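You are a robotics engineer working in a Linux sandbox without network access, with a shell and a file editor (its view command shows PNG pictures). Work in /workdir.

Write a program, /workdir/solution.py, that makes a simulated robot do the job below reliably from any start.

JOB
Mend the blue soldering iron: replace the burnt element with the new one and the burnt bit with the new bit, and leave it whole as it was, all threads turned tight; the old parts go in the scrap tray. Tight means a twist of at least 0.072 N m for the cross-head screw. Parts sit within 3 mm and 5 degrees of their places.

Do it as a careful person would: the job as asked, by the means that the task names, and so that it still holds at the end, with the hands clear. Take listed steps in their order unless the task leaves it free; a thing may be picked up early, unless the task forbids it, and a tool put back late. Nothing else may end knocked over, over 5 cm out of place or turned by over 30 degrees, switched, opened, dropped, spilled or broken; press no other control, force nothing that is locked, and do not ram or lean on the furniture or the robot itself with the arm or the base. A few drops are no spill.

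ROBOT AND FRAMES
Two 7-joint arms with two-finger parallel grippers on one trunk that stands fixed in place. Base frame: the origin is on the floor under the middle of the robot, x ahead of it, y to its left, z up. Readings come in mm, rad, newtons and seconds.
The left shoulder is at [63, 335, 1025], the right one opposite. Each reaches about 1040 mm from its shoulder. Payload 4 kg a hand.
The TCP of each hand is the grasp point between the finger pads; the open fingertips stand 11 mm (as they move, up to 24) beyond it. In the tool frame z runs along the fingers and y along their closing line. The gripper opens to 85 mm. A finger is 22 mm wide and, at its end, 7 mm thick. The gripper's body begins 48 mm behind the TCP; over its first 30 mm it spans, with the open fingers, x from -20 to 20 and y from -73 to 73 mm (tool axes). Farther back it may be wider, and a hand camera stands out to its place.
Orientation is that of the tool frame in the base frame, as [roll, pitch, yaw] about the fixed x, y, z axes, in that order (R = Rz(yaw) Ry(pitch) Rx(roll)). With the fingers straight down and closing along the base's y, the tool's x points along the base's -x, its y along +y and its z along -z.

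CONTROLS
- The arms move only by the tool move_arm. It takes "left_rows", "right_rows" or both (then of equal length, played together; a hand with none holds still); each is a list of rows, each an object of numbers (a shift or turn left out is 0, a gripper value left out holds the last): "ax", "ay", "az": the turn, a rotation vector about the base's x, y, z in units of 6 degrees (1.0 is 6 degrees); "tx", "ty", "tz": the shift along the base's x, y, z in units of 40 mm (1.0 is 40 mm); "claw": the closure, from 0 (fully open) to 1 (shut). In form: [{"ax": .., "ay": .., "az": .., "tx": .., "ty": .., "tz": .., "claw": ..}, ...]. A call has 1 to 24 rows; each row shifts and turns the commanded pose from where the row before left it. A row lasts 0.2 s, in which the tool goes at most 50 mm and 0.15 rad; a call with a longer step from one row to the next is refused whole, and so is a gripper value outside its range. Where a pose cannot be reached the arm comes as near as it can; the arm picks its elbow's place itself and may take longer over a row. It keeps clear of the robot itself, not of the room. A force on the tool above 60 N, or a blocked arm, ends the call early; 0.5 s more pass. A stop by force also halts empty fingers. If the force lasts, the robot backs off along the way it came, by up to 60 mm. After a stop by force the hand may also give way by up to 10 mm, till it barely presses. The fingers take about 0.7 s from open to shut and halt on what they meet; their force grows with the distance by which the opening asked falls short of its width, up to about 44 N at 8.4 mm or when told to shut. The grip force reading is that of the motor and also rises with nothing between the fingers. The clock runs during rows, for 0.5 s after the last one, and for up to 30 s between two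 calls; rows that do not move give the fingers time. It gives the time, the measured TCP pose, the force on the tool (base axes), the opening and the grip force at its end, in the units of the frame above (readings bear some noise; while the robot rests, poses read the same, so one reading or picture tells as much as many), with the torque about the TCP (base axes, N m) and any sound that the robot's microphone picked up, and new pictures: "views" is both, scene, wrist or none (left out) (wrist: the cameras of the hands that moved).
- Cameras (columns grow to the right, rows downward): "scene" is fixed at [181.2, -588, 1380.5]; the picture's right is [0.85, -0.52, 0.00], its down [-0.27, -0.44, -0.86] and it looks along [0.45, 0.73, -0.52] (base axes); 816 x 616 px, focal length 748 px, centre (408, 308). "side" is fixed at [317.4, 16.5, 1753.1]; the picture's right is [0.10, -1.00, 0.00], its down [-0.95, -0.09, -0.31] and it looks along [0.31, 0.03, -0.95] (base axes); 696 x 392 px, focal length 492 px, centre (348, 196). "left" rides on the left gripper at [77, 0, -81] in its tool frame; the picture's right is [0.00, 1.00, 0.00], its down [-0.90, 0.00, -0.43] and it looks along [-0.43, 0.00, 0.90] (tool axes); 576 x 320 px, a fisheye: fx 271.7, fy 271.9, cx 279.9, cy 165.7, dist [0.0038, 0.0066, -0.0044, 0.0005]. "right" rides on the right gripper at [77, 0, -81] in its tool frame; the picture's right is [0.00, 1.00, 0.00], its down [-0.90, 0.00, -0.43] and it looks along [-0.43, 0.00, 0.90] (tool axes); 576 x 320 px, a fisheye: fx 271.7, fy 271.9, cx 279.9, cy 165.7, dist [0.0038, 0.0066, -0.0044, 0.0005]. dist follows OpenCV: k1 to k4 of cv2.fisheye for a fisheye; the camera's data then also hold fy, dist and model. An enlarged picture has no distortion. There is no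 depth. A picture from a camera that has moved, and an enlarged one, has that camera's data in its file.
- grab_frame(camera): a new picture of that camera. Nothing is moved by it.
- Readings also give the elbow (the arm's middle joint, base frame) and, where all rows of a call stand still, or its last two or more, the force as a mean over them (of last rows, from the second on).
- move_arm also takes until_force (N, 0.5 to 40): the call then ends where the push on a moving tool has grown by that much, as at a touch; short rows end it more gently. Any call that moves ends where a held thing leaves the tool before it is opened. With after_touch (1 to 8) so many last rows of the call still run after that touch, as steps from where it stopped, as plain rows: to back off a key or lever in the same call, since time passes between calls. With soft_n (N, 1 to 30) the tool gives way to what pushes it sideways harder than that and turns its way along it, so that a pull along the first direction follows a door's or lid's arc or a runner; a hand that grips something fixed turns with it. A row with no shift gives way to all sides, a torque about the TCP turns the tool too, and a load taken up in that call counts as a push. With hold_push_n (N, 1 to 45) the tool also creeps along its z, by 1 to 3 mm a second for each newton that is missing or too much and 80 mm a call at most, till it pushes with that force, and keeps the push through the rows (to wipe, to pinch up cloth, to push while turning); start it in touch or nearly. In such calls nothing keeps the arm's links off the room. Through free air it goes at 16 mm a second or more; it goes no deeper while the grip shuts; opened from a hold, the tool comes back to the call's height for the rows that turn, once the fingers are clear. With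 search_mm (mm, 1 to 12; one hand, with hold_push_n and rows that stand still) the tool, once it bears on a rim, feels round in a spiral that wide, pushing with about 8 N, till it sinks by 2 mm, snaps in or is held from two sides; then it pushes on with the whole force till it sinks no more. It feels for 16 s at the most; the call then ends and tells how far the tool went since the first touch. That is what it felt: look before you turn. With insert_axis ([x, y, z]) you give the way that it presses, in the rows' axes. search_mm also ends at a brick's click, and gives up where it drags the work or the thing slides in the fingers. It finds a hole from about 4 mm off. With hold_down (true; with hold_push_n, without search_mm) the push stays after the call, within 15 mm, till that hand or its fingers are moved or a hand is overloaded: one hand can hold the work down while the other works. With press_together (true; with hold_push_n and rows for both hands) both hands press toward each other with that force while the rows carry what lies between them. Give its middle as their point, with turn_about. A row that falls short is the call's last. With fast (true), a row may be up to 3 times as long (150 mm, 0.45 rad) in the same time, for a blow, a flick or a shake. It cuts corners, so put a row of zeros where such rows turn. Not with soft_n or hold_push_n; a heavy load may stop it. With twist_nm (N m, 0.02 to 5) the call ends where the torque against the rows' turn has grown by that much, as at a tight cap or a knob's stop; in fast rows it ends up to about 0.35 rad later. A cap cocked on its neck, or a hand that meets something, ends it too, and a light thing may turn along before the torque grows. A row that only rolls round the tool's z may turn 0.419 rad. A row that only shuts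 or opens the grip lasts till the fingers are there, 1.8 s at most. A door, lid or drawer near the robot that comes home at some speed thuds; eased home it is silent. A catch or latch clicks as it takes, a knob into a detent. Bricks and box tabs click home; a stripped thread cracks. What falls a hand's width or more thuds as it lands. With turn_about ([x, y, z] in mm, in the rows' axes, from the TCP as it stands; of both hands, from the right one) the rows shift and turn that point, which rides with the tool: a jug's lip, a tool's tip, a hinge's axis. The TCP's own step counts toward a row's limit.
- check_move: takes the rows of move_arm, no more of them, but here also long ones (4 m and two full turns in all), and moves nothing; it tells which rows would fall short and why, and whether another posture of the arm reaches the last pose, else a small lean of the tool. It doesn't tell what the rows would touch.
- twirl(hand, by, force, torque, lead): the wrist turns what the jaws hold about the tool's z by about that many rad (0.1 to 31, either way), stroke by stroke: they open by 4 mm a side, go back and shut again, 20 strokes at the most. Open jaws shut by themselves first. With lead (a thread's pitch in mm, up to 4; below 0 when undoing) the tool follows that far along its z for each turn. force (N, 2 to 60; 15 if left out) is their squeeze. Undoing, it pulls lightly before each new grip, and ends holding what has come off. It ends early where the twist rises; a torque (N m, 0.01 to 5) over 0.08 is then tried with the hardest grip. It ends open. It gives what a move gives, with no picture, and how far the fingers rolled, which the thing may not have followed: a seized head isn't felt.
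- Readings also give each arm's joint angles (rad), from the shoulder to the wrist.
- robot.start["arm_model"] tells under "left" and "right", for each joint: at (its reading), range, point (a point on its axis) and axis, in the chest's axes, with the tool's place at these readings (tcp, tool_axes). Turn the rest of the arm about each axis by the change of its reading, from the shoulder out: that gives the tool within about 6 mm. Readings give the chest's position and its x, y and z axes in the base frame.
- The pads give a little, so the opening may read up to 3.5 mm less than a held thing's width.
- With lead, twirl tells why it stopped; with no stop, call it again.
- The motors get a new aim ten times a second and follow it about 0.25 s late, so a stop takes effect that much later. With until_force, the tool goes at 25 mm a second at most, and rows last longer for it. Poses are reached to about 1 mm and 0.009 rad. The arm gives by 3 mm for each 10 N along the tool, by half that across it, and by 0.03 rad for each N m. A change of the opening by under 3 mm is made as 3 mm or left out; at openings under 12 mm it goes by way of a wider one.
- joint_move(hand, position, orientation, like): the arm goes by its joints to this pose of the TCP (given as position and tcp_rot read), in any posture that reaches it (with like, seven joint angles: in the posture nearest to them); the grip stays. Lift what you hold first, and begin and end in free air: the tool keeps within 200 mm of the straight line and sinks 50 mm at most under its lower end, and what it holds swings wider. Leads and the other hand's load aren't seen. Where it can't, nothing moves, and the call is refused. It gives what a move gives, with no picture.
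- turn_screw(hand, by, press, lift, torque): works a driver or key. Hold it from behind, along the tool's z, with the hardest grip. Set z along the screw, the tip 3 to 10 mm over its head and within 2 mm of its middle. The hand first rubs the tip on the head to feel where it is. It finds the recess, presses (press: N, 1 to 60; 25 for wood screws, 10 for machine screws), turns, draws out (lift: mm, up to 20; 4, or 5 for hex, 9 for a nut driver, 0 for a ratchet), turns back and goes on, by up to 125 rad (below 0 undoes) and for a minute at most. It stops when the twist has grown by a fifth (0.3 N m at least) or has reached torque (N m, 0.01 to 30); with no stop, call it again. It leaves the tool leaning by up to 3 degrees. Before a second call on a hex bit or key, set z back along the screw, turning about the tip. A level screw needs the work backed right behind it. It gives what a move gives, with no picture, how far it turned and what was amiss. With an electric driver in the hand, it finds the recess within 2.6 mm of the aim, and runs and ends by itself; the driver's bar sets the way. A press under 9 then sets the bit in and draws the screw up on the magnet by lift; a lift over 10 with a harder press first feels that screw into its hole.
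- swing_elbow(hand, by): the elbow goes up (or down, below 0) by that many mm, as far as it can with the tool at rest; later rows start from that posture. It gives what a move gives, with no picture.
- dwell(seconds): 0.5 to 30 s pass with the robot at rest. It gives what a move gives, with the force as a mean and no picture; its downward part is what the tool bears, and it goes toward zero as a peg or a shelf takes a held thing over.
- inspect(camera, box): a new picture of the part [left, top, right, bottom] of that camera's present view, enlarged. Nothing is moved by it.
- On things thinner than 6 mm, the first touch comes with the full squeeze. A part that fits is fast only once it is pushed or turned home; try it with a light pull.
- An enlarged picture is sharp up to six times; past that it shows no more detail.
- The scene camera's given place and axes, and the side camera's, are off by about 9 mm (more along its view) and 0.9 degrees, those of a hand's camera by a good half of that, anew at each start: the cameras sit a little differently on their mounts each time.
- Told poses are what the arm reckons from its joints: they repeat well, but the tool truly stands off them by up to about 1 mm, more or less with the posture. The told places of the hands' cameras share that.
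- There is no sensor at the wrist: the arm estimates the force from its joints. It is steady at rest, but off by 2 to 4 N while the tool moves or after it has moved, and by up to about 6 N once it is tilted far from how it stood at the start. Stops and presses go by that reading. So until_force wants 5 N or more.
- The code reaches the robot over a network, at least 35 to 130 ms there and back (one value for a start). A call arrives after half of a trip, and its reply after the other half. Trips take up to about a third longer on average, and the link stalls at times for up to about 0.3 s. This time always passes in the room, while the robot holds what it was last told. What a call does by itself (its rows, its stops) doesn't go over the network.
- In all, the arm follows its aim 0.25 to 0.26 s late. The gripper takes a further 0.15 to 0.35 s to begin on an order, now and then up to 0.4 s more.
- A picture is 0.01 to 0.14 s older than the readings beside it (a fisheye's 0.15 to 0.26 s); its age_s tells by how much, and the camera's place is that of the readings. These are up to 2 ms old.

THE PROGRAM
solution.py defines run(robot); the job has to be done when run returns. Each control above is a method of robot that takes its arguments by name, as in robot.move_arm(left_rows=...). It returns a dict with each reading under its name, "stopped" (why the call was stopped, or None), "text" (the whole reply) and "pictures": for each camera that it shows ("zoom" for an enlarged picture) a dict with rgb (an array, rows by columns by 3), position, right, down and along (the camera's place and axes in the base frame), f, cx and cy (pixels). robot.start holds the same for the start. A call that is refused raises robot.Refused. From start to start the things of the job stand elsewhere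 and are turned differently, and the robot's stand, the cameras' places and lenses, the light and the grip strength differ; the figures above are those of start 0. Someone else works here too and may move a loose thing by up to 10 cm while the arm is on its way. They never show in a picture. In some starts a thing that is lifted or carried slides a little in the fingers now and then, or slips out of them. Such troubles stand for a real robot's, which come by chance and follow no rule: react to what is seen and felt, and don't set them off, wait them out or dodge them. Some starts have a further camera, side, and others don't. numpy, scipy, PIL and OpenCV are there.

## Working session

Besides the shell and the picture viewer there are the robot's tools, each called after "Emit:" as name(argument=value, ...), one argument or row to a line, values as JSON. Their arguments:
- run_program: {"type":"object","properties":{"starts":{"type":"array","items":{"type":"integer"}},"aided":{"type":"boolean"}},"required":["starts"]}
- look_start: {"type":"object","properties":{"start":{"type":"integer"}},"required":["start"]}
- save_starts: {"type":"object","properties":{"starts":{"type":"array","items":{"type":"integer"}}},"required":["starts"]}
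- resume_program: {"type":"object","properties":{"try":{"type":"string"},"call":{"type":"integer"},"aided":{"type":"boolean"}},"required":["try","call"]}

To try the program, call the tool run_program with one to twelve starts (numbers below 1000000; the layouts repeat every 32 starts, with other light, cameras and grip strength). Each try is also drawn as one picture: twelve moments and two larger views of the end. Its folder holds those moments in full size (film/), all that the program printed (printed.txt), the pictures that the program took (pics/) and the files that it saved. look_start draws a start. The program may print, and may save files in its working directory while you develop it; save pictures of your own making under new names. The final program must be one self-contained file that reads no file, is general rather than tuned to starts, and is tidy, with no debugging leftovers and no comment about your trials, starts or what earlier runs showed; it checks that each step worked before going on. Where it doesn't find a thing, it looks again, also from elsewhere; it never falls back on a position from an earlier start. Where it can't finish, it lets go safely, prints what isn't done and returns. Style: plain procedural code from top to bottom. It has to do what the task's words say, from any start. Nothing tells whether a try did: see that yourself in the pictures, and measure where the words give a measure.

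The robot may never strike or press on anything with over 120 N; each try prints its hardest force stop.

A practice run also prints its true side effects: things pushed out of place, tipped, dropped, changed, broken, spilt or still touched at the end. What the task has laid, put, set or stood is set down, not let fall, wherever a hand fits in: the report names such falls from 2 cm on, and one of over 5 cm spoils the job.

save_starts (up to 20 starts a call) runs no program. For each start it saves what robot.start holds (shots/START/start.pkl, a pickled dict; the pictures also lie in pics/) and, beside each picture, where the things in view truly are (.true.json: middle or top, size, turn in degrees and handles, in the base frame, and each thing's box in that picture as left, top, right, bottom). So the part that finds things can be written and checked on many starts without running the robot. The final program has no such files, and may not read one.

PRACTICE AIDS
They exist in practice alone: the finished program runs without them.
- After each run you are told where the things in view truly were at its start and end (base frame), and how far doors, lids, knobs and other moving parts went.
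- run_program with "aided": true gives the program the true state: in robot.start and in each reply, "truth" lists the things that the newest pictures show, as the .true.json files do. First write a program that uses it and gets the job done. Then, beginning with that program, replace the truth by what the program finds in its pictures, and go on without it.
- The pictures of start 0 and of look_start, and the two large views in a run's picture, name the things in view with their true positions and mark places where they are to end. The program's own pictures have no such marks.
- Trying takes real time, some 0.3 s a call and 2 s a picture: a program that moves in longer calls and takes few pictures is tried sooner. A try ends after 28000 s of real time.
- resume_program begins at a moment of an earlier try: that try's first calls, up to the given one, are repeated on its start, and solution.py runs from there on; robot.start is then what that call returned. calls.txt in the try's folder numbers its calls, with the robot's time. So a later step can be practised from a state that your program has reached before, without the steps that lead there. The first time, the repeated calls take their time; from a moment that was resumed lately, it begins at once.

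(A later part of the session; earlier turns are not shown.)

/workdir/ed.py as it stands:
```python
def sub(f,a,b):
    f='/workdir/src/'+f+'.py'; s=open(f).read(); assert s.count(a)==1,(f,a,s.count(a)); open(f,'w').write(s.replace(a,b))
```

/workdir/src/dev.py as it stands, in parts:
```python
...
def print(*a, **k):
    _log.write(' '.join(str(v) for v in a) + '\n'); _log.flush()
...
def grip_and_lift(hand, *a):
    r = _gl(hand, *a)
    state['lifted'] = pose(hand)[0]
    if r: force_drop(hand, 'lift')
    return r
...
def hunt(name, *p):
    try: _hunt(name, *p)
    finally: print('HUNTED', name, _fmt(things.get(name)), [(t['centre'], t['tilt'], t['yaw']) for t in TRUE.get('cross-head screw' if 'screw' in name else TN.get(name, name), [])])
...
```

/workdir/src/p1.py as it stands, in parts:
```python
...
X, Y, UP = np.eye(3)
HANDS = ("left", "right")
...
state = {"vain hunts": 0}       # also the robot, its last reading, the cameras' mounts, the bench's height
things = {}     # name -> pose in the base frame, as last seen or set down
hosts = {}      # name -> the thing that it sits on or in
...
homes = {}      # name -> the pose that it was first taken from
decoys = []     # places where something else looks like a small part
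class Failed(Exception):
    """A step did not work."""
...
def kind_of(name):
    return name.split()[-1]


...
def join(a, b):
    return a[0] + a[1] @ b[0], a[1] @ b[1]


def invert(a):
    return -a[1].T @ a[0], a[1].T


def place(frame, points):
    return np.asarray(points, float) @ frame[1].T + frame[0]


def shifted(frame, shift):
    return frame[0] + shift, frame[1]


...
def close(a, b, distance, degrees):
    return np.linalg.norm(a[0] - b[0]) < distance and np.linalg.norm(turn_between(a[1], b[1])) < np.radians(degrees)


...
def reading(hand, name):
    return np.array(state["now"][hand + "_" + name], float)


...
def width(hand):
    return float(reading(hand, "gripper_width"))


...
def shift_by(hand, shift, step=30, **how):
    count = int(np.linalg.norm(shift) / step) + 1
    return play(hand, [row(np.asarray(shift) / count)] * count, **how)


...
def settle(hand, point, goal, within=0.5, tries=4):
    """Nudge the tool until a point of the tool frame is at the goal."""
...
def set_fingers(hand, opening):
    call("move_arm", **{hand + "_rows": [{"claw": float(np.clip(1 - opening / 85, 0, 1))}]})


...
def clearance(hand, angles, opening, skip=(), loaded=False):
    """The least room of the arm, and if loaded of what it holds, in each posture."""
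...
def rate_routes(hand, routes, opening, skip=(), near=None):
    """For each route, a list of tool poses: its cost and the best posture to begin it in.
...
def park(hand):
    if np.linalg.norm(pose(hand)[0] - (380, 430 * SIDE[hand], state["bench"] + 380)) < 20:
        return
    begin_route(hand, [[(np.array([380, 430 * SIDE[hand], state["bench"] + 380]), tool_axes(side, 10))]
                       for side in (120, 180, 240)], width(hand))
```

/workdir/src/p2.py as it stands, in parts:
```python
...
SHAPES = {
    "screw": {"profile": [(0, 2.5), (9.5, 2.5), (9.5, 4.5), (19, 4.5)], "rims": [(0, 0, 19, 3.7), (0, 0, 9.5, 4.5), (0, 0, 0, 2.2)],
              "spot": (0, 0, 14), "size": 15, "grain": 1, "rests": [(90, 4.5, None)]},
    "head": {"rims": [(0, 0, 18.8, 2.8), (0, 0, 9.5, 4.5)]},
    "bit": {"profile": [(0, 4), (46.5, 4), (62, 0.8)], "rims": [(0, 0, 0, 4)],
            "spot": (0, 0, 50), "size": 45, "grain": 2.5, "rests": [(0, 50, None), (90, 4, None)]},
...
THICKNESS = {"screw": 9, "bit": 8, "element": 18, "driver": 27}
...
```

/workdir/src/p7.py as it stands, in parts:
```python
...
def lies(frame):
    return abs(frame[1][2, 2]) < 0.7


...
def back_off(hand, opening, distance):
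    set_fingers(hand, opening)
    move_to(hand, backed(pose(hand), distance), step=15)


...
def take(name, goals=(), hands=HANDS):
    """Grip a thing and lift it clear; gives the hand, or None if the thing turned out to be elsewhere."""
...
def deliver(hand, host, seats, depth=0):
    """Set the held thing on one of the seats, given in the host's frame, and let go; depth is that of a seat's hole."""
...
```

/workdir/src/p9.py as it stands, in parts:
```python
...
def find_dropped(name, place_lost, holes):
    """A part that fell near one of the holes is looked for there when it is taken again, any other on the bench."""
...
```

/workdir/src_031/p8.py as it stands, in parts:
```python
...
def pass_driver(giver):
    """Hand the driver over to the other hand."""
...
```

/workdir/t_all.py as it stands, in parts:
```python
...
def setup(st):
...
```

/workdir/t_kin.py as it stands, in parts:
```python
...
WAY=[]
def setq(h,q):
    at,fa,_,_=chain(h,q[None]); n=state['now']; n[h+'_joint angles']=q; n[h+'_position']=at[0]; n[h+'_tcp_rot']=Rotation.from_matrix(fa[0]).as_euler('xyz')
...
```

```bash
cd /workdir && cat src/p8.py src/p9.py src/dev.py
```

```text
# ---------------------------------------------------------------- the driver

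STROKE_RISE = 0.6       # of a screw in one stroke of 270 degrees


def driver_grip(hand, frame):
    """The right hand takes the driver across its collar, the left one from behind."""
    if hand == "right":
        return grip_pose(frame, UP, *GRIPS["driver", "lying"][0])
    return join(spun(frame, bearing(UP @ frame[1])), upright((0, 0, 43)))


def pass_driver(giver):
    """Hand the driver over to the other hand."""
    taker, meeting = other_hand(giver), (np.array([450, 30, state["bench"] + 220]), tool_axes(90, 88))
    park(taker)
    set_fingers(taker, 60)
    begin_route(giver, [[driver_grip(giver, meeting)]], width(giver))
    see_grasp(giver, spread=(2, 0.5, 2, 0.5, 2, 0.5))
    frame = join(pose(giver), held[giver][1])
    begin_route(taker, [[backed(driver_grip(taker, frame), 75)]], 60)
    found, quality = refine([look(taker, place(frame, (0, 0, 70)), 90)], [("driver", frame)], (2, 2, 2, 0.7, 0.7, 0))
    frame = found if quality > 0.3 else frame
    tool = driver_grip(taker, frame)
    stopped = move_to(taker, tool, step=8, until_force=10)
    settle(taker, (0, 0, 0), tool[0], 0.8, 2)
    set_fingers(taker, 60 if stopped else 0)
    check_grip(giver)
    if not 20 < width(taker) < 38:
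        set_fingers(taker, 60)
        move_to(taker, backed(tool, 75))
        raise Failed("the driver could not be handed over")
    held[taker] = "driver", join(invert(pose(taker)), frame)
    del held[giver]
    set_fingers(giver, 60)
    move_to(giver, backed(pose(giver), 75))
    check_grip(taker)


def driver_tip():
    return place(held["left"][1], (0, 0, 204))


def spin_driver(axis, degrees, rise=0, **how):
    """Turn the driver about its tip, rising by so much meanwhile; tell why that was stopped, if it was."""
    calls = 1 if how.get("fast") else 3
    count = int(abs(degrees) / 13) + 1
    rows = [row(axis * rise / count / calls, axis * np.radians(degrees) / count / calls)] * count + [row()] * 2
    for _ in range(calls):
        stopped = play("left", rows, turn_about=(pose("left")[1] @ driver_tip()).tolist(), **how)
        if stopped:
            return stopped
    return ""


def take_stations(name, way):
    """The right hand goes to watch a screw from the side, the left one holds the driver high over it.

    The driver leans toward the shoulder as far as the arm's reach asks for. Gives the tool's axes for the work.
    """
    head, iron = place(join(things["iron"], screw_seat(name, LOOSE)), (0, 0, 19)), things["iron"][0]
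    sides = [bearing(head - iron) + s * a for s in (-1, 1) for a in range(60, 121, 10)]
    watches = [[(head + 5 * UP - tool_axes(side, 78) @ (15, 0, 90), tool_axes(side, 78))] for side in sides]
    if rate_routes("right", watches, width("right"))[0].min() > 5:
        park("left")
    side = sides[begin_route("right", watches, width("right"))]
    inward = bearing(chain("left", reading("left", "joint angles")[None])[2][0, 1] - head)
    options, routes = [], []
    for lean, aside in [(0, 0), *itertools.product((2.5, 5, 7, 9, 11), (-25, 0, 25))]:
        hinge = heading(inward + 90 + aside)
        leant = about(hinge, lean)
        if np.linalg.norm((head + 80 * leant @ UP - iron)[:2]) < 15.5:
            continue
        for roll in side + np.add.outer((90, 270), (-25, 0, 25)).ravel():
            turns = [leant @ tool_axes(roll + way * quarter, 0) for quarter in (0, 90, 180, 270)]
            stations = [(95, about(hinge, 9) @ turns[0])] + [(15, axes) for axes in turns]
            routes.append([(head + height * UP - axes @ driver_tip(), axes) for height, axes in stations])
            options.append((0.04 * lean ** 2, turns[0]))
    return options[begin_route("left", routes, width("left"), extra=np.array([cost for cost, _ in options]))][1]


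def watch(name, iron_seen, spread=(2.5, 0.05, 3, 0.02, 1.5, 0)):
    """See the driver's tip and the screw from the side; gives how high the screw stands over its tight place.

    iron_seen is where the right hand sees the iron; it ties that hand's view to the left hand's.
    """
    seat = join(things["iron"], screw_seat(name, TIGHT))
    feet = seat[0] + np.outer(np.arange(-1.5, 6.5, 0.1), UP)
    for _ in range(3):
        view = look("right", place(things[name], (0, 0, 32)), 48)
        view["tool"] = shifted(view["tool"], things["iron"][0] - iron_seen)
        score = rate_poses([view], [("head", seat)], feet, np.tile(seat[1], (len(feet), 1, 1)), 0.3, 0.7)
        peaks = score == maximum_filter1d(score, 21)        # a pin behind the screw can look like its recess
        fits = [refine([view], [("screw", (foot, seat[1]))], (0.6, 0.6, 0.1, 1.5, 1.5, 0)) for foot in feet[peaks]]
        frame, quality = fits[np.argmax(score[peaks] * [quality for _, quality in fits])]
        if see_grasp("left", view, spread) and quality > 0.27:
            things[name] = frame
            return (frame[0] - seat[0])[2]
        spread = 1.5 * np.array(spread)
    raise Failed("the %s or the driver's tip is not seen" % name)


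def driver_sits_well():
    position, axes = held["left"][1]
    grip = position + 43 * axes[:, 2]
    return abs(grip[0]) < 6 and -12 < grip[2] < 16 and axes[2, 2] > np.cos(np.radians(4))


def aim_driver(name, axes, way):
    """Bring the driver's tip over a screw and measure both from several sides; gives where the right hand sees the iron."""
    axis = -axes[:, 2]
    sight("left", "iron")
    move_to("left", (place(things[name], (0, 0, 19)) + 18 * axis - axes @ driver_tip(), axes), step=8, until_force=10)
    seen, quality = refine([look("right", things["iron"][0] + 10 * UP, 48)], parts_of(group("iron")), (2, 2, 2, 0, 0, 0.3))
    if quality < 0.4 or not sight("left", "iron"):
        raise Failed("the iron is not seen")
    watch(name, seen[0])
    shift_by("left", place(things[name], (0, 0, 19)) + 12 * axis - place(pose("left"), driver_tip()))
    first = things["iron"]
    spin_driver(axis, 180 * way, fast=True)
    if sight("left", "iron"):       # the camera's errors cancel between opposite sides
        move_group(group("iron"), ((first[0] + things["iron"][0]) / 2, first[1]))
    watch(name, seen[0])
    spin_driver(axis, -90 * way, fast=True)
    watch(name, seen[0], (0.05, 1, 0.05, 0.5, 0.02, 0))
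    spin_driver(axis, -90 * way, fast=True)
    return seen[0]


def stroke(name, axis, way, **how):
    """One turn of the driver through 270 degrees; tell whether the twist against it stopped it."""
    head, start = place(things[name], (0, 0, 19)), pose("left")[1]
    shift_by("left", head + 5 * axis - place(pose("left"), driver_tip()))
    settle("left", driver_tip(), head + 2 * axis, 0.8, 3)
    play("left", [row(-4.5 * axis)] * 2 + [row()])
    stopped = spin_driver(axis, 270 * way, STROKE_RISE * way, **how)
    if not stopped and abs(driver_tip()[0]) > 1.2:       # set the driver straight in the fingers, with the screw as the pivot
        shift_by("left", np.clip(0.7 * driver_tip()[0], -3, 3) * pose("left")[1][:, 0])
    turned = (way * np.degrees(turn_between(start, pose("left")[1]) @ axis) + 30) % 360 - 30
    shift_by("left", 16 * axis)
    spin_driver(axis, -way * (turned if stopped else 270), fast=True)
    return "torque" in stopped


def drive(name, way):
    """Undo (way 1) or tighten (way -1) a screw; tell whether that is done, or the driver has to be gripped anew."""
    axes = take_stations(name, way)
    axis, high = -axes[:, 2], pose("left")
    iron_seen, stops, undone = aim_driver(name, axes, way), 0, 0
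    for _ in range(25):
        height = watch(name, iron_seen)
        undone = max(height, undone + STROKE_RISE) if height > 3.7 else height      # a free screw rises no further
        done = undone > 6.1 if way > 0 else stops > 1 and height < 1.8
        if done or not driver_sits_well():
            move_to("left", high, step=10)
            return done
        if way > 0:
            stroke(name, axis, way, fast=True)
        else:
            stops = stops + 1 if stroke(name, axis, way, fast=not stops, twist_nm=0.5) else 0
    move_to("left", high, step=10)
    raise Failed("the %s does not turn" % name)


def drive_all(way, waiting):
    """Fetch the driver, undo or tighten the screws in the list, striking them off, and put the driver back."""
    for _ in range(40):
        try:
            if not held and not waiting and "driver" not in homes:
                return
            if not held and "driver" not in things:
                hunt("driver")
            elif not held:
                take("driver", hands=["right"])
            elif "right" in held and not waiting:
                park("left")
                deliver("right", None, [shifted(homes["driver"], 6 * UP)])
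                del homes["driver"]
                park("right")
            elif "right" in held:
                pass_driver("right")
            elif not waiting or not driver_sits_well():
                pass_driver("left")
            elif drive(waiting[0], way):
                del waiting[0]
        except Dropped as lost:
            hunt(*lost.args)
    raise Failed("the work with the driver could not be finished")


# ---------------------------------------------------------------- the job

def tray_seats(kind, across):
    """Poses for a part just over the tray's floor."""
    (tilt, height, _), length = SHAPES[kind]["rests"][1], SHAPES[kind]["profile"][-1][0]
    turns = [about(UP, yaw) @ about(Y, tilt) for yaw in (0, 180)]
    return [((0, across, 14 + height) - axes @ (0, 0, length / 2), axes) for axes in turns]


def in_tray(name):
    middle = place(things[name], SHAPES[kind_of(name)]["spot"])
    return (np.abs(place(invert(things["tray"]), middle)) < (72, 52, 35)).all()


def find_dropped(name, place_lost, holes):
    """A part that fell near one of the holes is looked for there when it is taken again, any other on the bench."""
    near = [(np.linalg.norm((frame[0] - place_lost)[:2]), host, frame) for host, frame in holes]
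    _, host, frame = min(near + [(90, None, None)], key=lambda each: each[0])
    if host:
        hosts[name], things[name] = host, frame
    else:
        hunt(name, place_lost)


def carry(name, host, seats, depth=0):
    """Take a part to one of the seats on a host, and see that it is there."""
    for _ in range(8):
        holes = [(hosts[name], things[name])] if name in hosts else []
        try:
            if name not in things:
                hunt(name)
            if name not in hosts and host == ("tray" if in_tray(name) else "rack"):
                return      # a screw that has fallen on the bench may wait there
            if name not in hosts and host == "rack":
                lay_in_the_open(name)
                continue
            hand = take(name, [join(things[host], seat) for seat in seats])
            if not hand:
                continue
            deliver(hand, host, seats, depth)
            seat = things[name]
            if depth:
                placed = confirm(hand, name, rise_of(seat)) and things[name][0][2] < seat[0][2] + 1.8
            else:
                placed = confirm(hand, host) and in_tray(name)
            park(hand)
            if placed:
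                return
        except Dropped as lost:
            find_dropped(*lost.args, holes + [(host, join(things[host], seats[0]))] * bool(depth))
    raise Failed("the %s does not stay on the %s" % (name, host))


def take_out(name, hole):
    """Move a screw from the iron to a hole of the rack; if it does not come, undo it further."""
    if state.pop("stuck", None) == name:
        drive_all(1, [name])
    try:
        carry(name, "rack", [upright((hole, 0, 12.5))], 9.5)
    except Failed:
        state["stuck"] = name if hosts.get(name) == "iron" else None
        raise


def clear_hands():
    """Set down what a hand holds, the driver at its place and a part in the tray, and move the hands away."""
    try:
        if "driver" in homes:
            drive_all(1, [])
        for hand, (name, _) in list(held.items()):
            deliver(hand, "tray", tray_seats(kind_of(name), 40))
    except (Failed, state["robot"].Refused):
        for hand in list(held):
            name, grasp = held.pop(hand)
            shift_by(hand, (state["bench"] - pose(hand)[0][2]) * UP, step=5, until_force=6)
            things[name] = join(pose(hand), grasp)
            back_off(hand, width(hand) + 12, 60)
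    for hand in HANDS:
        with contextlib.suppress(Failed):
            park(hand)


def steps():
    yield "finding the things", survey, ()
    yield "scrapping the burnt bit", carry, ("old bit", "tray", tray_seats("bit", -30))
    yield "undoing the screws", drive_all, (1, list(SCREWS))
    for name, hole in zip(SCREWS, (-60, -30, 0)):
        yield "taking out the " + name, take_out, (name, hole)
    yield "scrapping the burnt element", carry, ("old element", "tray", tray_seats("element", 14))
    yield "fitting the new element", carry, ("new element", "iron", [upright(ELEMENT_SEAT)], 10.5)
    for name in reversed(SCREWS):
        yield "putting in the " + name, carry, (name, "iron", [screw_seat(name, LOOSE)], 4.5)
    yield "tightening the screws", drive_all, (-1, list(SCREWS))
    yield "fitting the new bit", carry, ("new bit", "iron", [upright(BIT_SEAT)], 22.5)


def attempt(title, step, args):
    """Do a step, with up to four tries; tell whether it worked."""
    for _ in range(4):
        try:
            step(*args)
            return True
        except (Failed, state["robot"].Refused) as trouble:
            print("Trouble in %s: %s" % (title, trouble))
            clear_hands()
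    return False


def run(robot):
    state.update(robot=robot, now=robot.start, arms=robot.start["arm_model"], bench=745.0, mounts=dict.fromkeys(HANDS, MOUNT))
    plan = list(steps())
    for number, step in enumerate(plan):
        if not attempt(*step):
            print("Not done: " + "; ".join(title for title, _, _ in plan[number:]) + ".")
            return
    print("The iron is mended.")


# ================= development only
import pickle
np.set_printoptions(precision=2, suppress=True, linewidth=200)
TRUE = {}
LOG = []
MOVES = []
_call = call
def call(name, **args):
    r = _call(name, **args)
    state['calls'] = state.get('calls', 0) + 1
    seen = {}
    for t in r.get('truth') or []:
        seen.setdefault(t['name'], []).append(t)
    TRUE.update(seen)
    if 'left_position' in r and name != 'inspect': MOVES.append((state['calls'], name, r['time_s'], {k: r[k] for k in r if k.startswith(('left_', 'right_'))}))
    if r.get('stopped'): print('   STOP', state['calls'], name, r['stopped'].replace('the force on the tool changed by as much as was asked','TOUCH').split('; the commanded')[0][:130])
    extra = [l for l in r['text'].split('\n') if not l.startswith(('left_', 'right_', 'chest', 'time_s', 'stopped', 'truth', 'left joints', 'right joints', 'stops so far')) and l.strip()]
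    if extra and name not in ('inspect', 'grab_frame'): print('   TEXT', name, [e[:200] for e in extra])
    return r
_snap = snap
def snap(hand, box):
    before = state['now']['time_s']
    v = _snap(hand, box)
    if state['now']['time_s'] == before and not state.get('warned'): print('INSPECT HAS NO READINGS'); state['warned'] = 1
    v['n'] = state['calls']; v['tag'] = state.get('tag'); v['true'] = {k: list(t) for k, t in TRUE.items()}
    v['things'] = dict(things); v['held'] = dict(held)
    LOG.append(dict(v, rgb=cv2.imencode('.jpg', v['rgb'], [cv2.IMWRITE_JPEG_QUALITY, 97, cv2.IMWRITE_JPEG_SAMPLING_FACTOR, cv2.IMWRITE_JPEG_SAMPLING_FACTOR_444])[1]))
    return v
def say(tag, h):
    print(tag, 'c', state['calls'], 't', state['now']['time_s'], h, pose(h)[0], 'F', reading(h, 'wrist_force'), 'M', reading(h, 'moment'), 'w', width(h), 'q', reading(h, 'joint angles'))
def dump():
    keys = ('hand', 'tool', 'opening', 'f', 'centre', 'rgb', 'n', 'tag', 'true', 'things', 'held')
    pickle.dump(dict(views=[{k: v[k] for k in keys} for v in LOG], true=TRUE, moves=MOVES, hosts=hosts, state={k: v for k, v in state.items() if k not in ('robot', 'now', 'first views')},
                     now={k: v for k, v in state['now'].items() if k != 'pictures'}, things=things, held=held), open('D.pkl', 'wb'))
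_log = open('log.txt', 'w')
def print(*a, **k):
    _log.write(' '.join(str(v) for v in a) + '\n'); _log.flush()
def nearest(name, xy):
    return min(TRUE[name], key=lambda t: np.hypot(*(np.array(t['centre'][:2]) - xy[:2])))
def _fmt(x):
    if isinstance(x, tuple) and len(x) == 2 and isinstance(x[1], np.ndarray) and x[1].shape == (3, 3):
        return '<%s z%s>' % (np.round(x[0], 1), np.round(x[1][:, 2], 3))
    if isinstance(x, np.ndarray) and x.ndim == 2: return ''
    if isinstance(x, dict): return 'view%s' % x.get('n') if 'rgb' in x else str(x)
    if isinstance(x, (list, tuple)): return '(' + ','.join(_fmt(v) for v in x[:4]) + (',..)' if len(x) > 4 else ')')
    if isinstance(x, (float, np.floating)): return '%.2f' % x
    return str(x)
_depth = [0]
def trace(name, after=None, args=True, pre=False):
    f = globals()[name]
    def g(*a, **k):
        if pre: print(' ' * _depth[0] + '>' + name, _fmt(a) if args else '', 'c', state.get('calls'), 't', state['now']['time_s'])
        _depth[0] += 1
        try: r = f(*a, **k)
        finally: _depth[0] -= 1
        if not pre or r is not None or after: print(' ' * _depth[0] + name, _fmt(a) if args and not pre else '', '->', _fmt(r), after(r, *a, **k) if after else '')
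        return r
    globals()[name] = g
FITS = []
_refine = refine
def refine(views, parts, spread):
    r = _refine(views, parts, spread)
    if not state.get('searching') and parts[0][0] != 'pad':
        FITS.append(([v['n'] for v in views], [v['tool'] for v in views], parts, tuple(spread), r, dict(things), {h: (n, join(pose(h), g)) for h, (n, g) in held.items()}))
        print(' ' * _depth[0] + 'fit#%d' % (len(FITS) - 1), 'v', [v['n'] for v in views], [k for k, _ in parts[:2]], 'q %.2f' % r[1], 'd', (r[0][0] - parts[0][1][0]) @ parts[0][1][1], np.degrees(turn_between(parts[0][1][1], r[0][1])) @ parts[0][1][1])
    return r
_search = search
def search(*a):
    state['searching'] = True
    r = _search(*a)
    state['searching'] = False
    print(' ' * _depth[0] + 'search', a[1][0][0], _fmt(r))
    return r
_rate = rate_routes
_begin = begin_route
def begin_route(hand, routes, opening, skip=(), extra=0, near=None):
    c, p = _rate(hand, routes, opening, skip, near); b = int(np.argmin(c + extra))
    if c[b] > 2.5: print(' ' * _depth[0] + 'route', hand, b, 'cost %.1f' % c[b], routes[b][0][0], p[b])
    globals()['rate_routes'] = lambda *a: (c, p)
    try: return _begin(hand, routes, opening, skip, extra)
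    finally: globals()['rate_routes'] = _rate
TN = {'old bit': 'burnt bit', 'old element': 'burnt element', 'driver': 'cross screwdriver'}
def truth(name, p):
    n = 'cross-head screw' if 'screw' in name else TN.get(name, name)
    if n not in TRUE: return ''
    t = nearest(n, p); return 'TRUE %s %s tilt %s yaw %s' % (t['centre'], t.get('foot_top_z'), t.get('tilt'), t.get('yaw'))
def hf(h): return join(pose(h), held[h][1]) if h in held else None
for n in ('take', 'lay_in_the_open', 'set_in_the_open', 'deliver', 'pass_driver', 'drive', 'hunt'): trace(n, pre=True, args=n != 'deliver')
trace('choose_grip', args=False)
trace('grip_and_lift', args=False, after=lambda r, h, *a: 'w %s F %s' % (width(h), reading(h, 'wrist_force')))
trace('lower_into', args=False, after=lambda r, h, g, d: 'foot-goal %s F %s %s' % (hf(h)[0] - g[0], reading(h, 'wrist_force'), truth(held[h][0], g[0])))
trace('stroke', args=False, after=lambda r, n, *a, **k: 't %s %s' % (state['now']['time_s'], truth(n, things[n][0])))
_spin = spin_driver
def spin_driver(axis, degrees, rise=0, **how):
    r = _spin(axis, degrees, rise, **how)
    if rise: print('  spun', 'tip-head', (place(pose('left'), driver_tip()) - place(things[state['screw']], (0, 0, 19))), 'F', reading('left', 'wrist_force'), 'M', reading('left', 'moment'))
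    return r
_drive = drive
def drive(name, way):
    state['screw'] = name
    return _drive(name, way)
_js = joint_step
def joint_step(hand, angles):
    r = _js(hand, angles)
    if not r: print('  JOINT STEP FAILED', hand, reading(hand, 'joint angles'), angles)
    if r and hand in held and np.linalg.norm(pose(hand)[0] - state['lifted']) > 50: force_drop(hand, 'way')
    return r
trace('take_stations', args=False, after=lambda r, *a: 'lean %.1f' % np.degrees(np.arccos(-r[2, 2])))
trace('confirm')
trace('watch', args=False, after=lambda r, *a: 'tip %s grip %s' % (driver_tip(), place(held['left'][1], (0, 0, 43))))
DROPS = {}
def force_drop(hand, when):
    if state['tag'] == 'survey': return
    key = (int(state['tag']), when)
    plan = DROPS.get(str([round(v) for v in state['robot'].start['left_position']]), [])
    if hand in held and key in plan:
        plan.remove(key)
        print('FORCED DROP', key, held[hand][0], hf(hand)[0])
        set_fingers(hand, 50); call('dwell', seconds=1); check_grip(hand, 'left the tool')
_gl = grip_and_lift
def grip_and_lift(hand, *a):
    r = _gl(hand, *a)
    state['lifted'] = pose(hand)[0]
    if r: force_drop(hand, 'lift')
    return r
_sg = see_grasp
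def see_grasp(hand, *a, **k):
    force_drop(hand, 'route')
    return _sg(hand, *a, **k)
_hunt = hunt
def hunt(name, *p):
    try: _hunt(name, *p)
    finally: print('HUNTED', name, _fmt(things.get(name)), [(t['centre'], t['tilt'], t['yaw']) for t in TRUE.get('cross-head screw' if 'screw' in name else TN.get(name, name), [])])
_dump = dump
def dump():
    _dump(); pickle.dump(FITS, open('F.pkl', 'wb'))
def traced(step):
    def g(*a):
        import traceback
        try: return step(*a)
        except Exception:
            print(traceback.format_exc()[-900:]); dump(); raise
    return g
def run(robot):
    import traceback, copy
    t0 = time.time()
    state.update(robot=robot, now=robot.start, bench=745.0, mounts=dict.fromkeys(HANDS, MOUNT), calls=0)
    first = 0; lost = []
    if RESUME:
        first = RESUME[1]; s, a, b, c = pickle.load(open('/workdir/runs/%s/cp%d.pkl' % RESUME, 'rb'))
        state.update(s); things.update(a); hosts.update(b); held.update(c)
    else: state['arms'] = robot.start['arm_model']
    try:
        for k, (title, step, args) in enumerate(steps()):
            if k < first or k in SKIP: continue
            if k > LAST: break
            pickle.dump(({k: v for k, v in state.items() if k not in ('robot', 'now', 'first views')}, things, hosts, held), open('cp%d.pkl' % k, 'wb'))
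            print('=== step', k, title, 'call', state['calls'], 't', state['now']['time_s'], 'real', int(time.time() - t0))
            state['tag'] = 'survey' if k == 0 else str(k)
            drill = str([round(v) for v in robot.start['left_position']]) in DROPS
            if drill:
                if k == 11 or args and args[0] in lost: continue
                for _ in range(2):
                    try: traced(step)(*args); break
                    except (Failed, robot.Refused) as trouble: print('Trouble in', title, trouble); clear_hands()
                else:
                    print('GAVE UP'); lost.append(args and args[0]); things.pop(args[0], 0) if args else 0
                    if k in (0, 2): break
            elif not attempt(title, traced(step), args): print('GAVE UP'); break
        print('=== END call', state['calls'], 't', state['now']['time_s'], 'real', int(time.time() - t0))
        pickle.dump(({k: v for k, v in state.items() if k not in ('robot', 'now', 'first views')}, things, hosts, held), open('cpend.pkl', 'wb'))
    except Exception:
        print(traceback.format_exc()[-1500:])
    dump()
```

```bash
cd /workdir && cat t_kin.py && cat t_hand.py | head -60 && cat mkdrops.py && cat offall.py && cat ed.py && cat lg.sh
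```

```text
import os; os.environ['OMP_NUM_THREADS']=os.environ['OPENBLAS_NUM_THREADS']='1'
exec(open('/workdir/t_all.py').read().split("if __name__")[0]); cv2.setNumThreads(1)
from multiprocessing import Pool
WAY=[]
def setq(h,q):
    at,fa,_,_=chain(h,q[None]); n=state['now']; n[h+'_joint angles']=q; n[h+'_position']=at[0]; n[h+'_tcp_rot']=Rotation.from_matrix(fa[0]).as_euler('xyz')
def joint_step(h,q):
    if h in held: WAY.append(chain(h,np.linspace(reading(h,'joint angles'),q,12))[0]); state['dq']+=np.abs(q-reading(h,'joint angles')).max()
    setq(h,q); return True
def play(h,rows,**k):
    p,R=pose(h); q=reading(h,'joint angles')[None]
    for r in rows:
        p=p+40*np.array([r[a] for a in('tx','ty','tz')]); R=turn(np.radians(6)*np.array([r[a] for a in('ax','ay','az')]))@R
        q=solve_joints(h,q,p[None],R[None],3)[0]
    setq(h,q[0])
def set_fingers(h,o): state['now'][h+'_gripper_width']=max(o,THICKNESS[kind_of(state['name'])])
def confirm(*a): return True
def see_grasp(*a,**k): return True
def lower_into(h,goal,d): move_to(h,join(goal,invert(held[h][1]))); return True
def job(st):
    setup(st); homes.clear(); out=[]
    for h in HANDS: setq(h,reading(h,'joint angles'))
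    for title,f,a in steps():
        if f is take_out: f,a=carry,(a[0],'rack',[upright((a[1],0,12.5))],9.5)
        if f is not carry or a[0] not in things or a[1] not in things: continue
        state['name']=a[0]; WAY.clear(); state['dq']=0; t=time.time()
        try: carry(*a)
        except Failed as e: out.append((st,title,999,999,999,999,999,0)); held.clear(); continue
        P=np.vstack(WAY); lo=np.minimum(P[[0,-1]].min(0),(470,-400,0)); hi=np.maximum(P[[0,-1]].max(0),(780,400,0))
        out.append((st,title,np.linalg.norm((P-np.clip(P,lo,hi))[:,:2],axis=1).max(),P[:,2].max(),np.linalg.norm(np.diff(P,axis=0),axis=1).sum(),state['dq'],len(WAY),time.time()-t))
    return out
with Pool(2) as P: R=sum(P.map(job,[int(a) for a in sys.argv[1:]],1),[])
A=np.array([r[2:] for r in R]); ok=A[:,0]<999; print('failed',[r[:2] for r in R if r[2]==999])
for t in dict.fromkeys(r[1] for r in R):
    a=np.array([r[2:] for r in R if r[1]==t and r[2]<999]); print('%-32s stray %3.0f max %3.0f  z %4.0f len %4.0f dq %.1f steps %.1f t %.0f'%(t,a[:,0].mean(),a[:,0].max(),*a[:,1:].mean(0)))
print('ALL',A[ok].mean(0),'stray>40:',(A[ok,0]>40).mean())
exec(open('/workdir/off.py').read())
V,D=load('023_start2',False); M=state['mounts']
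out,st,now=pickle.load(open('runs/024_start2/H.pkl','rb')); ims=[]
for (v,t,q,w),ax in zip(out,(0,1,1)):
    z,x=np.meshgrid(np.arange(-400,40,1/3),np.arange(-110,110,1/3))
    P=np.zeros(z.shape+(3,)); P[...,2]=z; P[...,ax]=-x
    im=cv2.remap(v['rgb'],project(v,place(t,P)).astype(np.float32),None,cv2.INTER_CUBIC)
    for k in range(-400,40,50): cv2.line(im,((k+400)*3,0),((k+400)*3,12),(255,255,0),2); cv2.putText(im,str(k),((k+400)*3,30),0,.6,(255,255,0),2)
    for k in range(-100,110,20): cv2.line(im,(0,(110-k)*3),(1320,(110-k)*3),(0,255,255),1) if k in(-60,60) else None; cv2.putText(im,str(k),(0,(110-k)*3),0,.6,(255,255,0),2)
    m,r=arm_balls('right',q[None],w); m=place(invert([a[0] for a in chain('right',q[None])[:2]]),m[0])
    for p,rr in zip(m,r): cv2.circle(im,(int((p[2]+400)*3),int((110-p[ax])*3)),int(max(2,rr*3)),(0,255,0),1)
    ims.append(im)
sheet(ims,1,1000)
import sys,pickle
def write(plans):
    out={}
    for st,plan in plans.items():
        s=pickle.load(open(f'/workdir/shots/{st}/start.pkl','rb'))
        out[str([round(v) for v in s['left_position']])]=plan
    open('/workdir/drops.py','w').write('DROPS.update(%r)\n'%out); print(out)
exec(open('/workdir/off.py').read())
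for p in ('p7','p8','p9'): exec(compile(open(f'/workdir/src/{p}.py').read(),p,'exec'))
def cp(run,k):
    V,D=load(run,False); s,a,b,c=pickle.load(open(f'/workdir/runs/{run}/cp{k}.pkl','rb')); things.update(a); hosts.clear(); hosts.update(b); held.clear(); held.update(c); return V,D
def sub(f,a,b):
    f='/workdir/src/'+f+'.py'; s=open(f).read(); assert s.count(a)==1,(f,a,s.count(a)); open(f,'w').write(s.replace(a,b))
#!/bin/bash
# lg.sh RUN FROMSTEP [TOSTEP] : compact log
awk -v a="=== step $2 " -v b="=== step ${3:-99} " 'index($0,a){p=1} index($0,b){p=0} p' /workdir/runs/$1/log.txt | grep -v "stops so far\|^ *fit#.*\('driver'\]\|\['screw'\]\)\|~~~\|\^^^\|^  File\|^    [a-z]*.*(.*)$\|^Traceback\|^$\|~^" | sed 's/  */ /g' | cut -c1-${W:-170}
```

```bash
cd /workdir && cat t_all.py && cat off.py && cat > e.py <<'EOF'
from ed import sub
sub('p1','''decoys = []     # places where something else looks like a small part''','''decoys = []     # places where something else looked like a small part''')
sub('p2','''# Flat tops that''','''STAND_SCREWS = [(x, y, 0) for x in (-24, 48) for y in (-40, 40)]      # in the iron's frame
# Flat tops that''')
sub('p2','''# profile: the round wall as (z, radius); rims: circles as (x, y, z, radius); edges: straight lines;
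''','''# profile: the round wall as (z, radius); rims: circles as (x, y, z, radius); details: rims for a close fit; edges: lines;
''')
sub('p4','''    for point in [*twins, *passed, *decoys * (grain < 3)]:
''','''    for point in [*twins, *passed] + ([*decoys, *place(things["iron"], STAND_SCREWS)] if grain < 3 else []):
''')
sub('p6','''    decoys[:] = place(things["iron"], [(x, y, 0) for x in (-24, 48) for y in (-40, 40)])       # the stand's own screws
''','')
sub('p6','''        frame, quality = far if far[1] > near[1] + 0.05 else near
''','''        doubtful = far[1] < 0.55 and shape["grain"] < 3 and not (far[0] and close(far[0], parts[0][1], 20, 180))
        frame, quality = near if doubtful or far[1] < near[1] + 0.05 else far
''')
sub('p6','''    if best[0] is None:
        state["vain hunts"] += 1        # the next one looks from other places
        raise Failed("the %s was not found again" % name)
''','''    if best[1] <= 0.5:
        state["vain hunts"] += 1        # the next one looks from other places
        decoys.clear()
    if best[0] is None:
        raise Failed("the %s was not found again" % name)
''')
sub('p6','''    for hand in HANDS:
        park(hand)
''','''    for hand in HANDS:
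        park(hand)


def look_elsewhere(name):
    """What seemed to be a part cannot be taken: search for the part anew."""
    decoys.append(middle_of(name))
    hunt(name, decoys[-1])
''')
sub('p6','''def move_group(''','''def middle_of(name):
    return place(things[name], SHAPES[kind_of(name)]["spot"])


def move_group(''')
sub('p6','''    middle = place(parts[0][1], shape["spot"])
''','''    middle = middle_of(names[0])
''')
sub('p7','''        settle(hand, spot, place(tool, spot), 0.7, 3)
        set_fingers(hand, 0)
    if stopped or not thinnest < width(hand) < thickest:
        back_off(hand, opening, 55)
        return False
''','''        settle(hand, spot, place(tool, spot), 0.7, 3)
        if THICKNESS[kind] < 10 and lies(things[name]):     # a thin part is gripped with the fingertips on the bench
            shift_by(hand, -4 * UP, step=2, until_force=6)
        set_fingers(hand, 0)
    if stopped or not thinnest < width(hand) < thickest:
        empty = width(hand) < 3
        back_off(hand, opening, 55)
        if empty and np.linalg.norm(state.pop("empty grip", 0) - middle_of(name)) < 8:
            look_elsewhere(name)
        elif empty:
            state["empty grip"] = middle_of(name)
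        return False
''')
sub('p7','''grip_and_lift(hand, name, tool, spot, 3.5, hold[1] + 3)''','''grip_and_lift(hand, name, tool, spot, max(hold[1] - 4, 3), hold[1] + 3)''')
sub('p9','''    middle = place(things[name], SHAPES[kind_of(name)]["spot"])
    return (np.abs(place(invert(things["tray"]), middle)) < (72, 52, 35)).all()
''','''    ends = place(things[name], [(0, 0, 0), SHAPES[kind_of(name)]["profile"][-1][0] * UP])
    return (np.abs(place(invert(things["tray"]), ends)[:, :2]) < (79, 59)).all()
''')
sub('p9','''            find_dropped(*lost.args, holes + [(host, join(things[host], seats[0]))] * bool(depth))
''','''            find_dropped(*lost.args, holes + [(host, join(things[host], seats[0]))] * bool(depth))
        except NoWay:
            if held or name in hosts or name not in things or THICKNESS[kind_of(name)] > 10:
                raise
            look_elsewhere(name)
''')
EOF
python e.py; sed -n '/^def carry/,/^def take_out/p' src/p9.py
```

```text
exec(open('/workdir/offall.py').read())
import warnings; warnings.simplefilter('ignore')
def setup(st):
    s=pickle.load(open(f'/workdir/shots/{st}/start.pkl','rb')); T={}
    for f in glob.glob(f'/workdir/shots/{st}/pics/*.true.json'):
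        j=json.load(open(f)); j=j if isinstance(j,list) else j.get('things',j)
        for t in j: T[t['name']]=[t]
    state.clear(); things.clear(); hosts.clear(); held.clear()
    state.update(now=dict(s),arms=s['arm_model'],bench=740.,mounts={h:MOUNT for h in HANDS})
    F=true_frames(T)
    if 'new element' not in F and 'new element' in T:
        t=T['new element'][0]; R=about(UP,t['yaw'])@about(Y,103.5); F['new element']=(np.array(t['centre'])-R[:,2]*49-UP*8,R)
    dice=np.random.default_rng(st); I=F['iron'][0]
    F.setdefault('rack',(np.array([dice.uniform(630,770),I[1]-dice.uniform(130,200),740]),about(UP,dice.uniform(-125,-50))))
    F.setdefault('spares',(np.array([dice.uniform(525,750),I[1]+dice.uniform(180,290),740]),about(UP,dice.uniform(-125,-50))))
    things.update(F)
    put_on('old element','iron',upright(ELEMENT_SEAT)); put_on('old bit','iron',upright(BIT_SEAT))
    for n in SCREWS: put_on(n,'iron',screw_seat(n,LOOSE))
    if 'spares' in things: put_on('new bit','spares',upright(SPARE_BIT_SEAT))
    for h in HANDS:
        c,p=rate_routes(h,[[(np.array([380, 430 * SIDE[h], state["bench"] + 380]), tool_axes(side, 10))] for side in (120,180,240)],85)
        state['now'][h+'_joint angles']=p[c.argmin()]
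    return T
def step(name,host,seats,depth=0):
    if name not in things or host not in things: return '%s: n/a'%name[:7]
    c,h,g,_=choose_grip(name,[join(things[host],s) for s in seats],HANDS)
    hosts.pop(name,None); things[name]=join(things[host],seats[0])
    if depth: hosts[name]=host
    return '%.1f%s'%(c,h[0])
if __name__=='__main__':
  for st in map(int,sys.argv[1:]):
    T=setup(st); t=time.time()
    out=[step('old bit','tray',tray_seats('bit',-30))]
    out.append('drv %.1f'%choose_grip('driver',(),['right'])[0] if 'driver' in things else 'n/a')
    for n,x in zip(SCREWS,(-60,-30,0)): out.append(step(n,'rack',[upright((x,0,12.5))],9.5))
    out.append(step("old element", "tray", tray_seats("element", 14)))
    out.append(step("new element", "iron", [upright(ELEMENT_SEAT)], 10.5))
    for n in reversed(SCREWS): out.append(step(n,'iron',[screw_seat(n,LOOSE)],4.5))
    out.append(step("new bit", "iron", [upright(BIT_SEAT)], 22.5))
    print(st,things['iron'][0][:2],things['rack'][0][:2].round(),out,'%.0fs'%(time.time()-t),flush=True)
import pickle,os,sys
for p in ('p1','p2','p3','p4','p5','p6'):
    if os.path.exists(f'/workdir/src/{p}.py'): exec(compile(open(f'/workdir/src/{p}.py').read(),p,'exec'))
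from sh import sheet
np.set_printoptions(precision=2,suppress=True,linewidth=200)
def load(run,cal=True):
    D=pickle.load(open(f'/workdir/runs/{run}/D.pkl','rb')); V=D['views']; [v.update(rgb=cv2.imdecode(v['rgb'],1)) for v in V if v['rgb'].ndim<3]; state.clear(); state["vain hunts"]=0; state.update(D["state"]); things.clear(); state['now']=D['now']
    state['first views']=[v for v in V if v['tag']=='survey' and v['opening']>80 and v['f']<380]
    if cal and state['mounts']['left'][0][0]==77:
        f=f'/workdir/runs/{run}/cal.pkl'
        if not os.path.exists(f):
            z=[calibrate(h,[v for v in V if v['hand']==h and v['tag']=='survey'],[v for v in V if v['hand']==h and v['tag'] in('open','shut')]) for h in HANDS]
            pickle.dump((state['mounts'],z),open(f,'wb'))
        state['mounts'],z=pickle.load(open(f,'rb')); state['bench']=np.mean(z)
    return V,D
def draw(v,parts,im=None,spacing=1.5,occl=True):
    im=v['rgb'].copy() if im is None else im
    for kind,f in parts:
        P,U,N=[a[0] for a in outline(v,kind,f[0][None],f[1][None],spacing)]
        hid=~N.any(1)
        if occl:
            if kind!='pad': hid|=behind_fingers(v,P)
            for k,g in parts: hid|=behind_part(v,P,k,g)
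        for u in U[~hid]:
            if abs(u).max()<5000: cv2.circle(im,tuple(np.round(u*16).astype(int)),10,(0,255,0),-1,cv2.LINE_AA,4)
    return im
def old(run):
    out=[]
    for e in pickle.load(open(f'/workdir/runs/{run}/D.pkl','rb'))['log']:
        p=e['pic']
        if 'along' not in p or e['hand'] not in HANDS: continue
        A=Rotation.from_matrix(np.array([p[k] for k in('right','down','along')]).T).as_matrix()
        out.append(dict(hand=e['hand'],tool=join((np.array(p['position']),A),invert(MOUNT)),opening=e['w'][e['hand']],f=p['f'],centre=np.array([p['cx'],p['cy']])-.5,rgb=p['rgb'],tag=e['tag'],truth=e['truth']))
    return out
import json,glob
def pics(run,hand,opening):
    out=[]
    for f in sorted(glob.glob(f'/workdir/runs/{run}/pics/*zoom.json')):
        p=json.load(open(f))
        A=Rotation.from_matrix(np.array([p[k] for k in('right','down','along')]).T).as_matrix()
        out.append(dict(hand=hand,tool=join((np.array(p['position']),A),invert(MOUNT)),opening=opening,f=p['f'],centre=np.array([p['cx'],p['cy']])-.5,rgb=cv2.imread(f[:-4]+'png')[...,::-1].copy(),tag=f[-13:-10]))
    return out
def load010(st):
    D=pickle.load(open(f'/workdir/runs/010_start{st}/D.pkl','rb')); V=[]; T={}
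    for (tag,h),s,pics_,truth,*_ in D:
        if tag=='frame': continue
        p=list(pics_.values())[0]; A=Rotation.from_matrix(np.array([p[k] for k in('right','down','along')]).T).as_matrix()
        V.append(dict(hand=h,tool=join((np.array(p['position']),A),invert(MOUNT)),opening=s[h][2],f=p['f'],centre=np.array([p['cx'],p['cy']])-.5,rgb=p['rgb'],tag=tag))
        for t in truth or []: T[t['name']]=[t]
    state.clear(); things.clear(); state.update(bench=745.,mounts={h:MOUNT for h in HANDS})
    f=f'/workdir/runs/010_start{st}/cal.pkl'
    if not os.path.exists(f):
        z=[calibrate(h,[v for v in V if v['hand']==h and v['tag']=='survey'],[v for v in V if v['hand']==h and v['tag'] in('open','shut')]) for h in HANDS]
        pickle.dump((state['mounts'],z),open(f,'wb'))
    state['mounts'],z=pickle.load(open(f,'rb')); state['bench']=np.mean(z)
    return [v for v in V if v['tag']=='survey'],T
def surveys():
    for st in (1,5,8,17,20,27): yield (f'010/{st}',*load010(st))
    for r in sorted(glob.glob('/workdir/runs/02*/D.pkl')):
        V,D=load(r.split('/')[-2]); V=[v for v in V if v['tag']=='survey']
        if len(V)>=8: yield r.split('/')[-2],V[:8],{**D['true'],**V[7]['true']}
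def true_frames(T):
    F={}; I=np.eye(3); C=lambda n:np.array(T[n][0]['centre'],float); Yw=lambda n,a=0:about(UP,T[n][0]['yaw']+a)
    if 'burnt element' in T: F['iron']=np.r_[C('burnt element')[:2],882],I
    if 'screw block' in T: F['rack']=C('screw block')-11*UP,Yw('screw block')
    if 'spares block' in T: F['spares']=C('spares block')-11*UP,Yw('spares block')
    if 'iron scrap' in T: F['tray']=np.r_[T['iron scrap'][0]['top'][:2],740],Yw('iron scrap',90)
    if 'cross screwdriver' in T: R=Yw('cross screwdriver')@about(Y,91.8); F['driver']=C('cross screwdriver')-R[:,2]*102-UP*2,R
    if 'new element' in T and T['new element'][0]['tilt']==0: F['new element']=C('new element')-49*UP,Yw('new element',-30)
    return F
def carry(name, host, seats, depth=0):
    """Take a part to one of the seats on a host, and see that it is there."""
    for _ in range(8):
        holes = [(hosts[name], things[name])] if name in hosts else []
        try:
            if name not in things:
                hunt(name)
            if name not in hosts and host == ("tray" if in_tray(name) else "rack"):
                return      # a screw that has fallen on the bench may wait there
            if name not in hosts and host == "rack":
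                lay_in_the_open(name)
                continue
            hand = take(name, [join(things[host], seat) for seat in seats])
            if not hand:
                continue
            deliver(hand, host, seats, depth)
            seat = things[name]
            if depth:
                placed = confirm(hand, name, rise_of(seat)) and things[name][0][2] < seat[0][2] + 1.8
            else:
                placed = confirm(hand, host) and in_tray(name)
            park(hand)
            if placed:
                return
        except Dropped as lost:
            find_dropped(*lost.args, holes + [(host, join(things[host], seats[0]))] * bool(depth))
        except NoWay:
            if held or name in hosts or name not in things or THICKNESS[kind_of(name)] > 10:
                raise
            look_elsewhere(name)
    raise Failed("the %s does not stay on the %s" % (name, host))


def take_out(name, hole):
```

```bash
cd /workdir && cat > t_pass.py <<'EOF'
src=open('/workdir/t_kin.py').read().split("def job(st)")[0]; exec(src)
P8=open('/workdir/src/p8.py').read()
def look(*a): return None
def refine(v,parts,s): return parts[0][1],1
def set_fingers(h,o): state['now'][h+'_gripper_width']=max(o,27)
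_br=begin_route; COST=[]
def begin_route(hand,routes,opening,skip=(),extra=0,near=None):
    c,p=rate_routes(hand,routes,opening,skip,near); COST.append(c.min()); return _br(hand,routes,opening,skip,extra,near)
def job(a):
    st,expr=a
    exec(P8.replace('np.array([450, 30, state["bench"] + 220])',expr),globals())
    setup(st); homes.clear(); state['dq']=0; WAY.clear(); COST.clear()
    for h in HANDS: setq(h,reading(h,'joint angles'))
    if 'driver' not in things: return None
    things['old bit']=things['new bit']; hosts.pop('old bit'); d=things['driver'][0]
    try:
        take('driver',hands=['right']); COST.clear(); pass_driver('right'); P=np.vstack(WAY)
        room=min(clearance(h,reading(h,'joint angles')[None],width(h),loaded=True)[0] for h in HANDS)
        c=list(COST); park('right'); pass_driver('left'); park('left'); deliver('right',None,[shifted(homes['driver'],6*UP)])
    except Failed as e: return st,str(e)
    return st,things['iron'][0][:2],d[:2].round(),np.round(c,1),'minx %.0f len %.0f room %.0f'%(P[:,0].min(),np.linalg.norm(np.diff(P,axis=0),axis=1).sum(),room)
for expr in sys.argv[1].split(';'):
    print(expr)
    with Pool(2) as P:
        for r in P.map(job,[(int(a),expr) for a in sys.argv[2:]],1): print(r)
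EOF
time python t_pass.py 'np.array([450, 30, state["bench"] + 220]);np.array([things["iron"][0][0]-125, 30, state["bench"] + 220]);np.array([things["iron"][0][0]-125, 30, state["bench"] + 150])' 0 1 2 3 5 6 17 27
```

```text
np.array([450, 30, state["bench"] + 220])
None
None
(2, array([625.,  20.]), array([ 532., -315.]), array([2.5, 0.8]), 'minx 450 len 268 room 45')
(3, array([675.,  70.]), array([ 497., -218.]), array([2.2, 0.9]), 'minx 450 len 237 room 45')
(5, array([625., -30.]), array([ 432., -350.]), array([2.6, 0.8]), 'minx 450 len 304 room 45')
(6, array([675., 120.]), array([ 530., -187.]), array([2.4, 0.8]), 'minx 450 len 217 room 45')
None
(27, array([625., 170.]), array([ 473., -187.]), array([2.3, 0.9]), 'minx 450 len 202 room 45')
np.array([things["iron"][0][0]-125, 30, state["bench"] + 220])
None
None
(2, array([625.,  20.]), array([ 532., -315.]), array([2.4, 0.4]), 'minx 500 len 262 room 45')
(3, array([675.,  70.]), array([ 497., -218.]), array([2.1, 0.3]), 'minx 533 len 220 room 44')
(5, array([625., -30.]), array([ 432., -350.]), array([2.5, 0.3]), 'minx 484 len 303 room 45')
(6, array([675., 120.]), array([ 530., -187.]), array([2.3, 0.3]), 'minx 539 len 199 room 45')
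None
(27, array([625., 170.]), array([ 473., -187.]), array([2.3, 0.4]), 'minx 489 len 199 room 45')
np.array([things["iron"][0][0]-125, 30, state["bench"] + 150])
None
None
(2, array([625.,  20.]), array([ 532., -315.]), array([2.3, 1.2]), 'minx 500 len 213 room 7')
(3, array([675.,  70.]), array([ 497., -218.]), array([2.1, 1.1]), 'minx 533 len 166 room 7')
(5, array([625., -30.]), array([ 432., -350.]), array([2.4, 0.4]), 'minx 484 len 298 room 30')
(6, array([675., 120.]), array([ 530., -187.]), array([2.3, 0.4]), 'minx 539 len 138 room 27')
None
(27, 'the left hand finds no way to get there')
real	0m5.069s
user	0m7.984s
sys	0m0.215s
```

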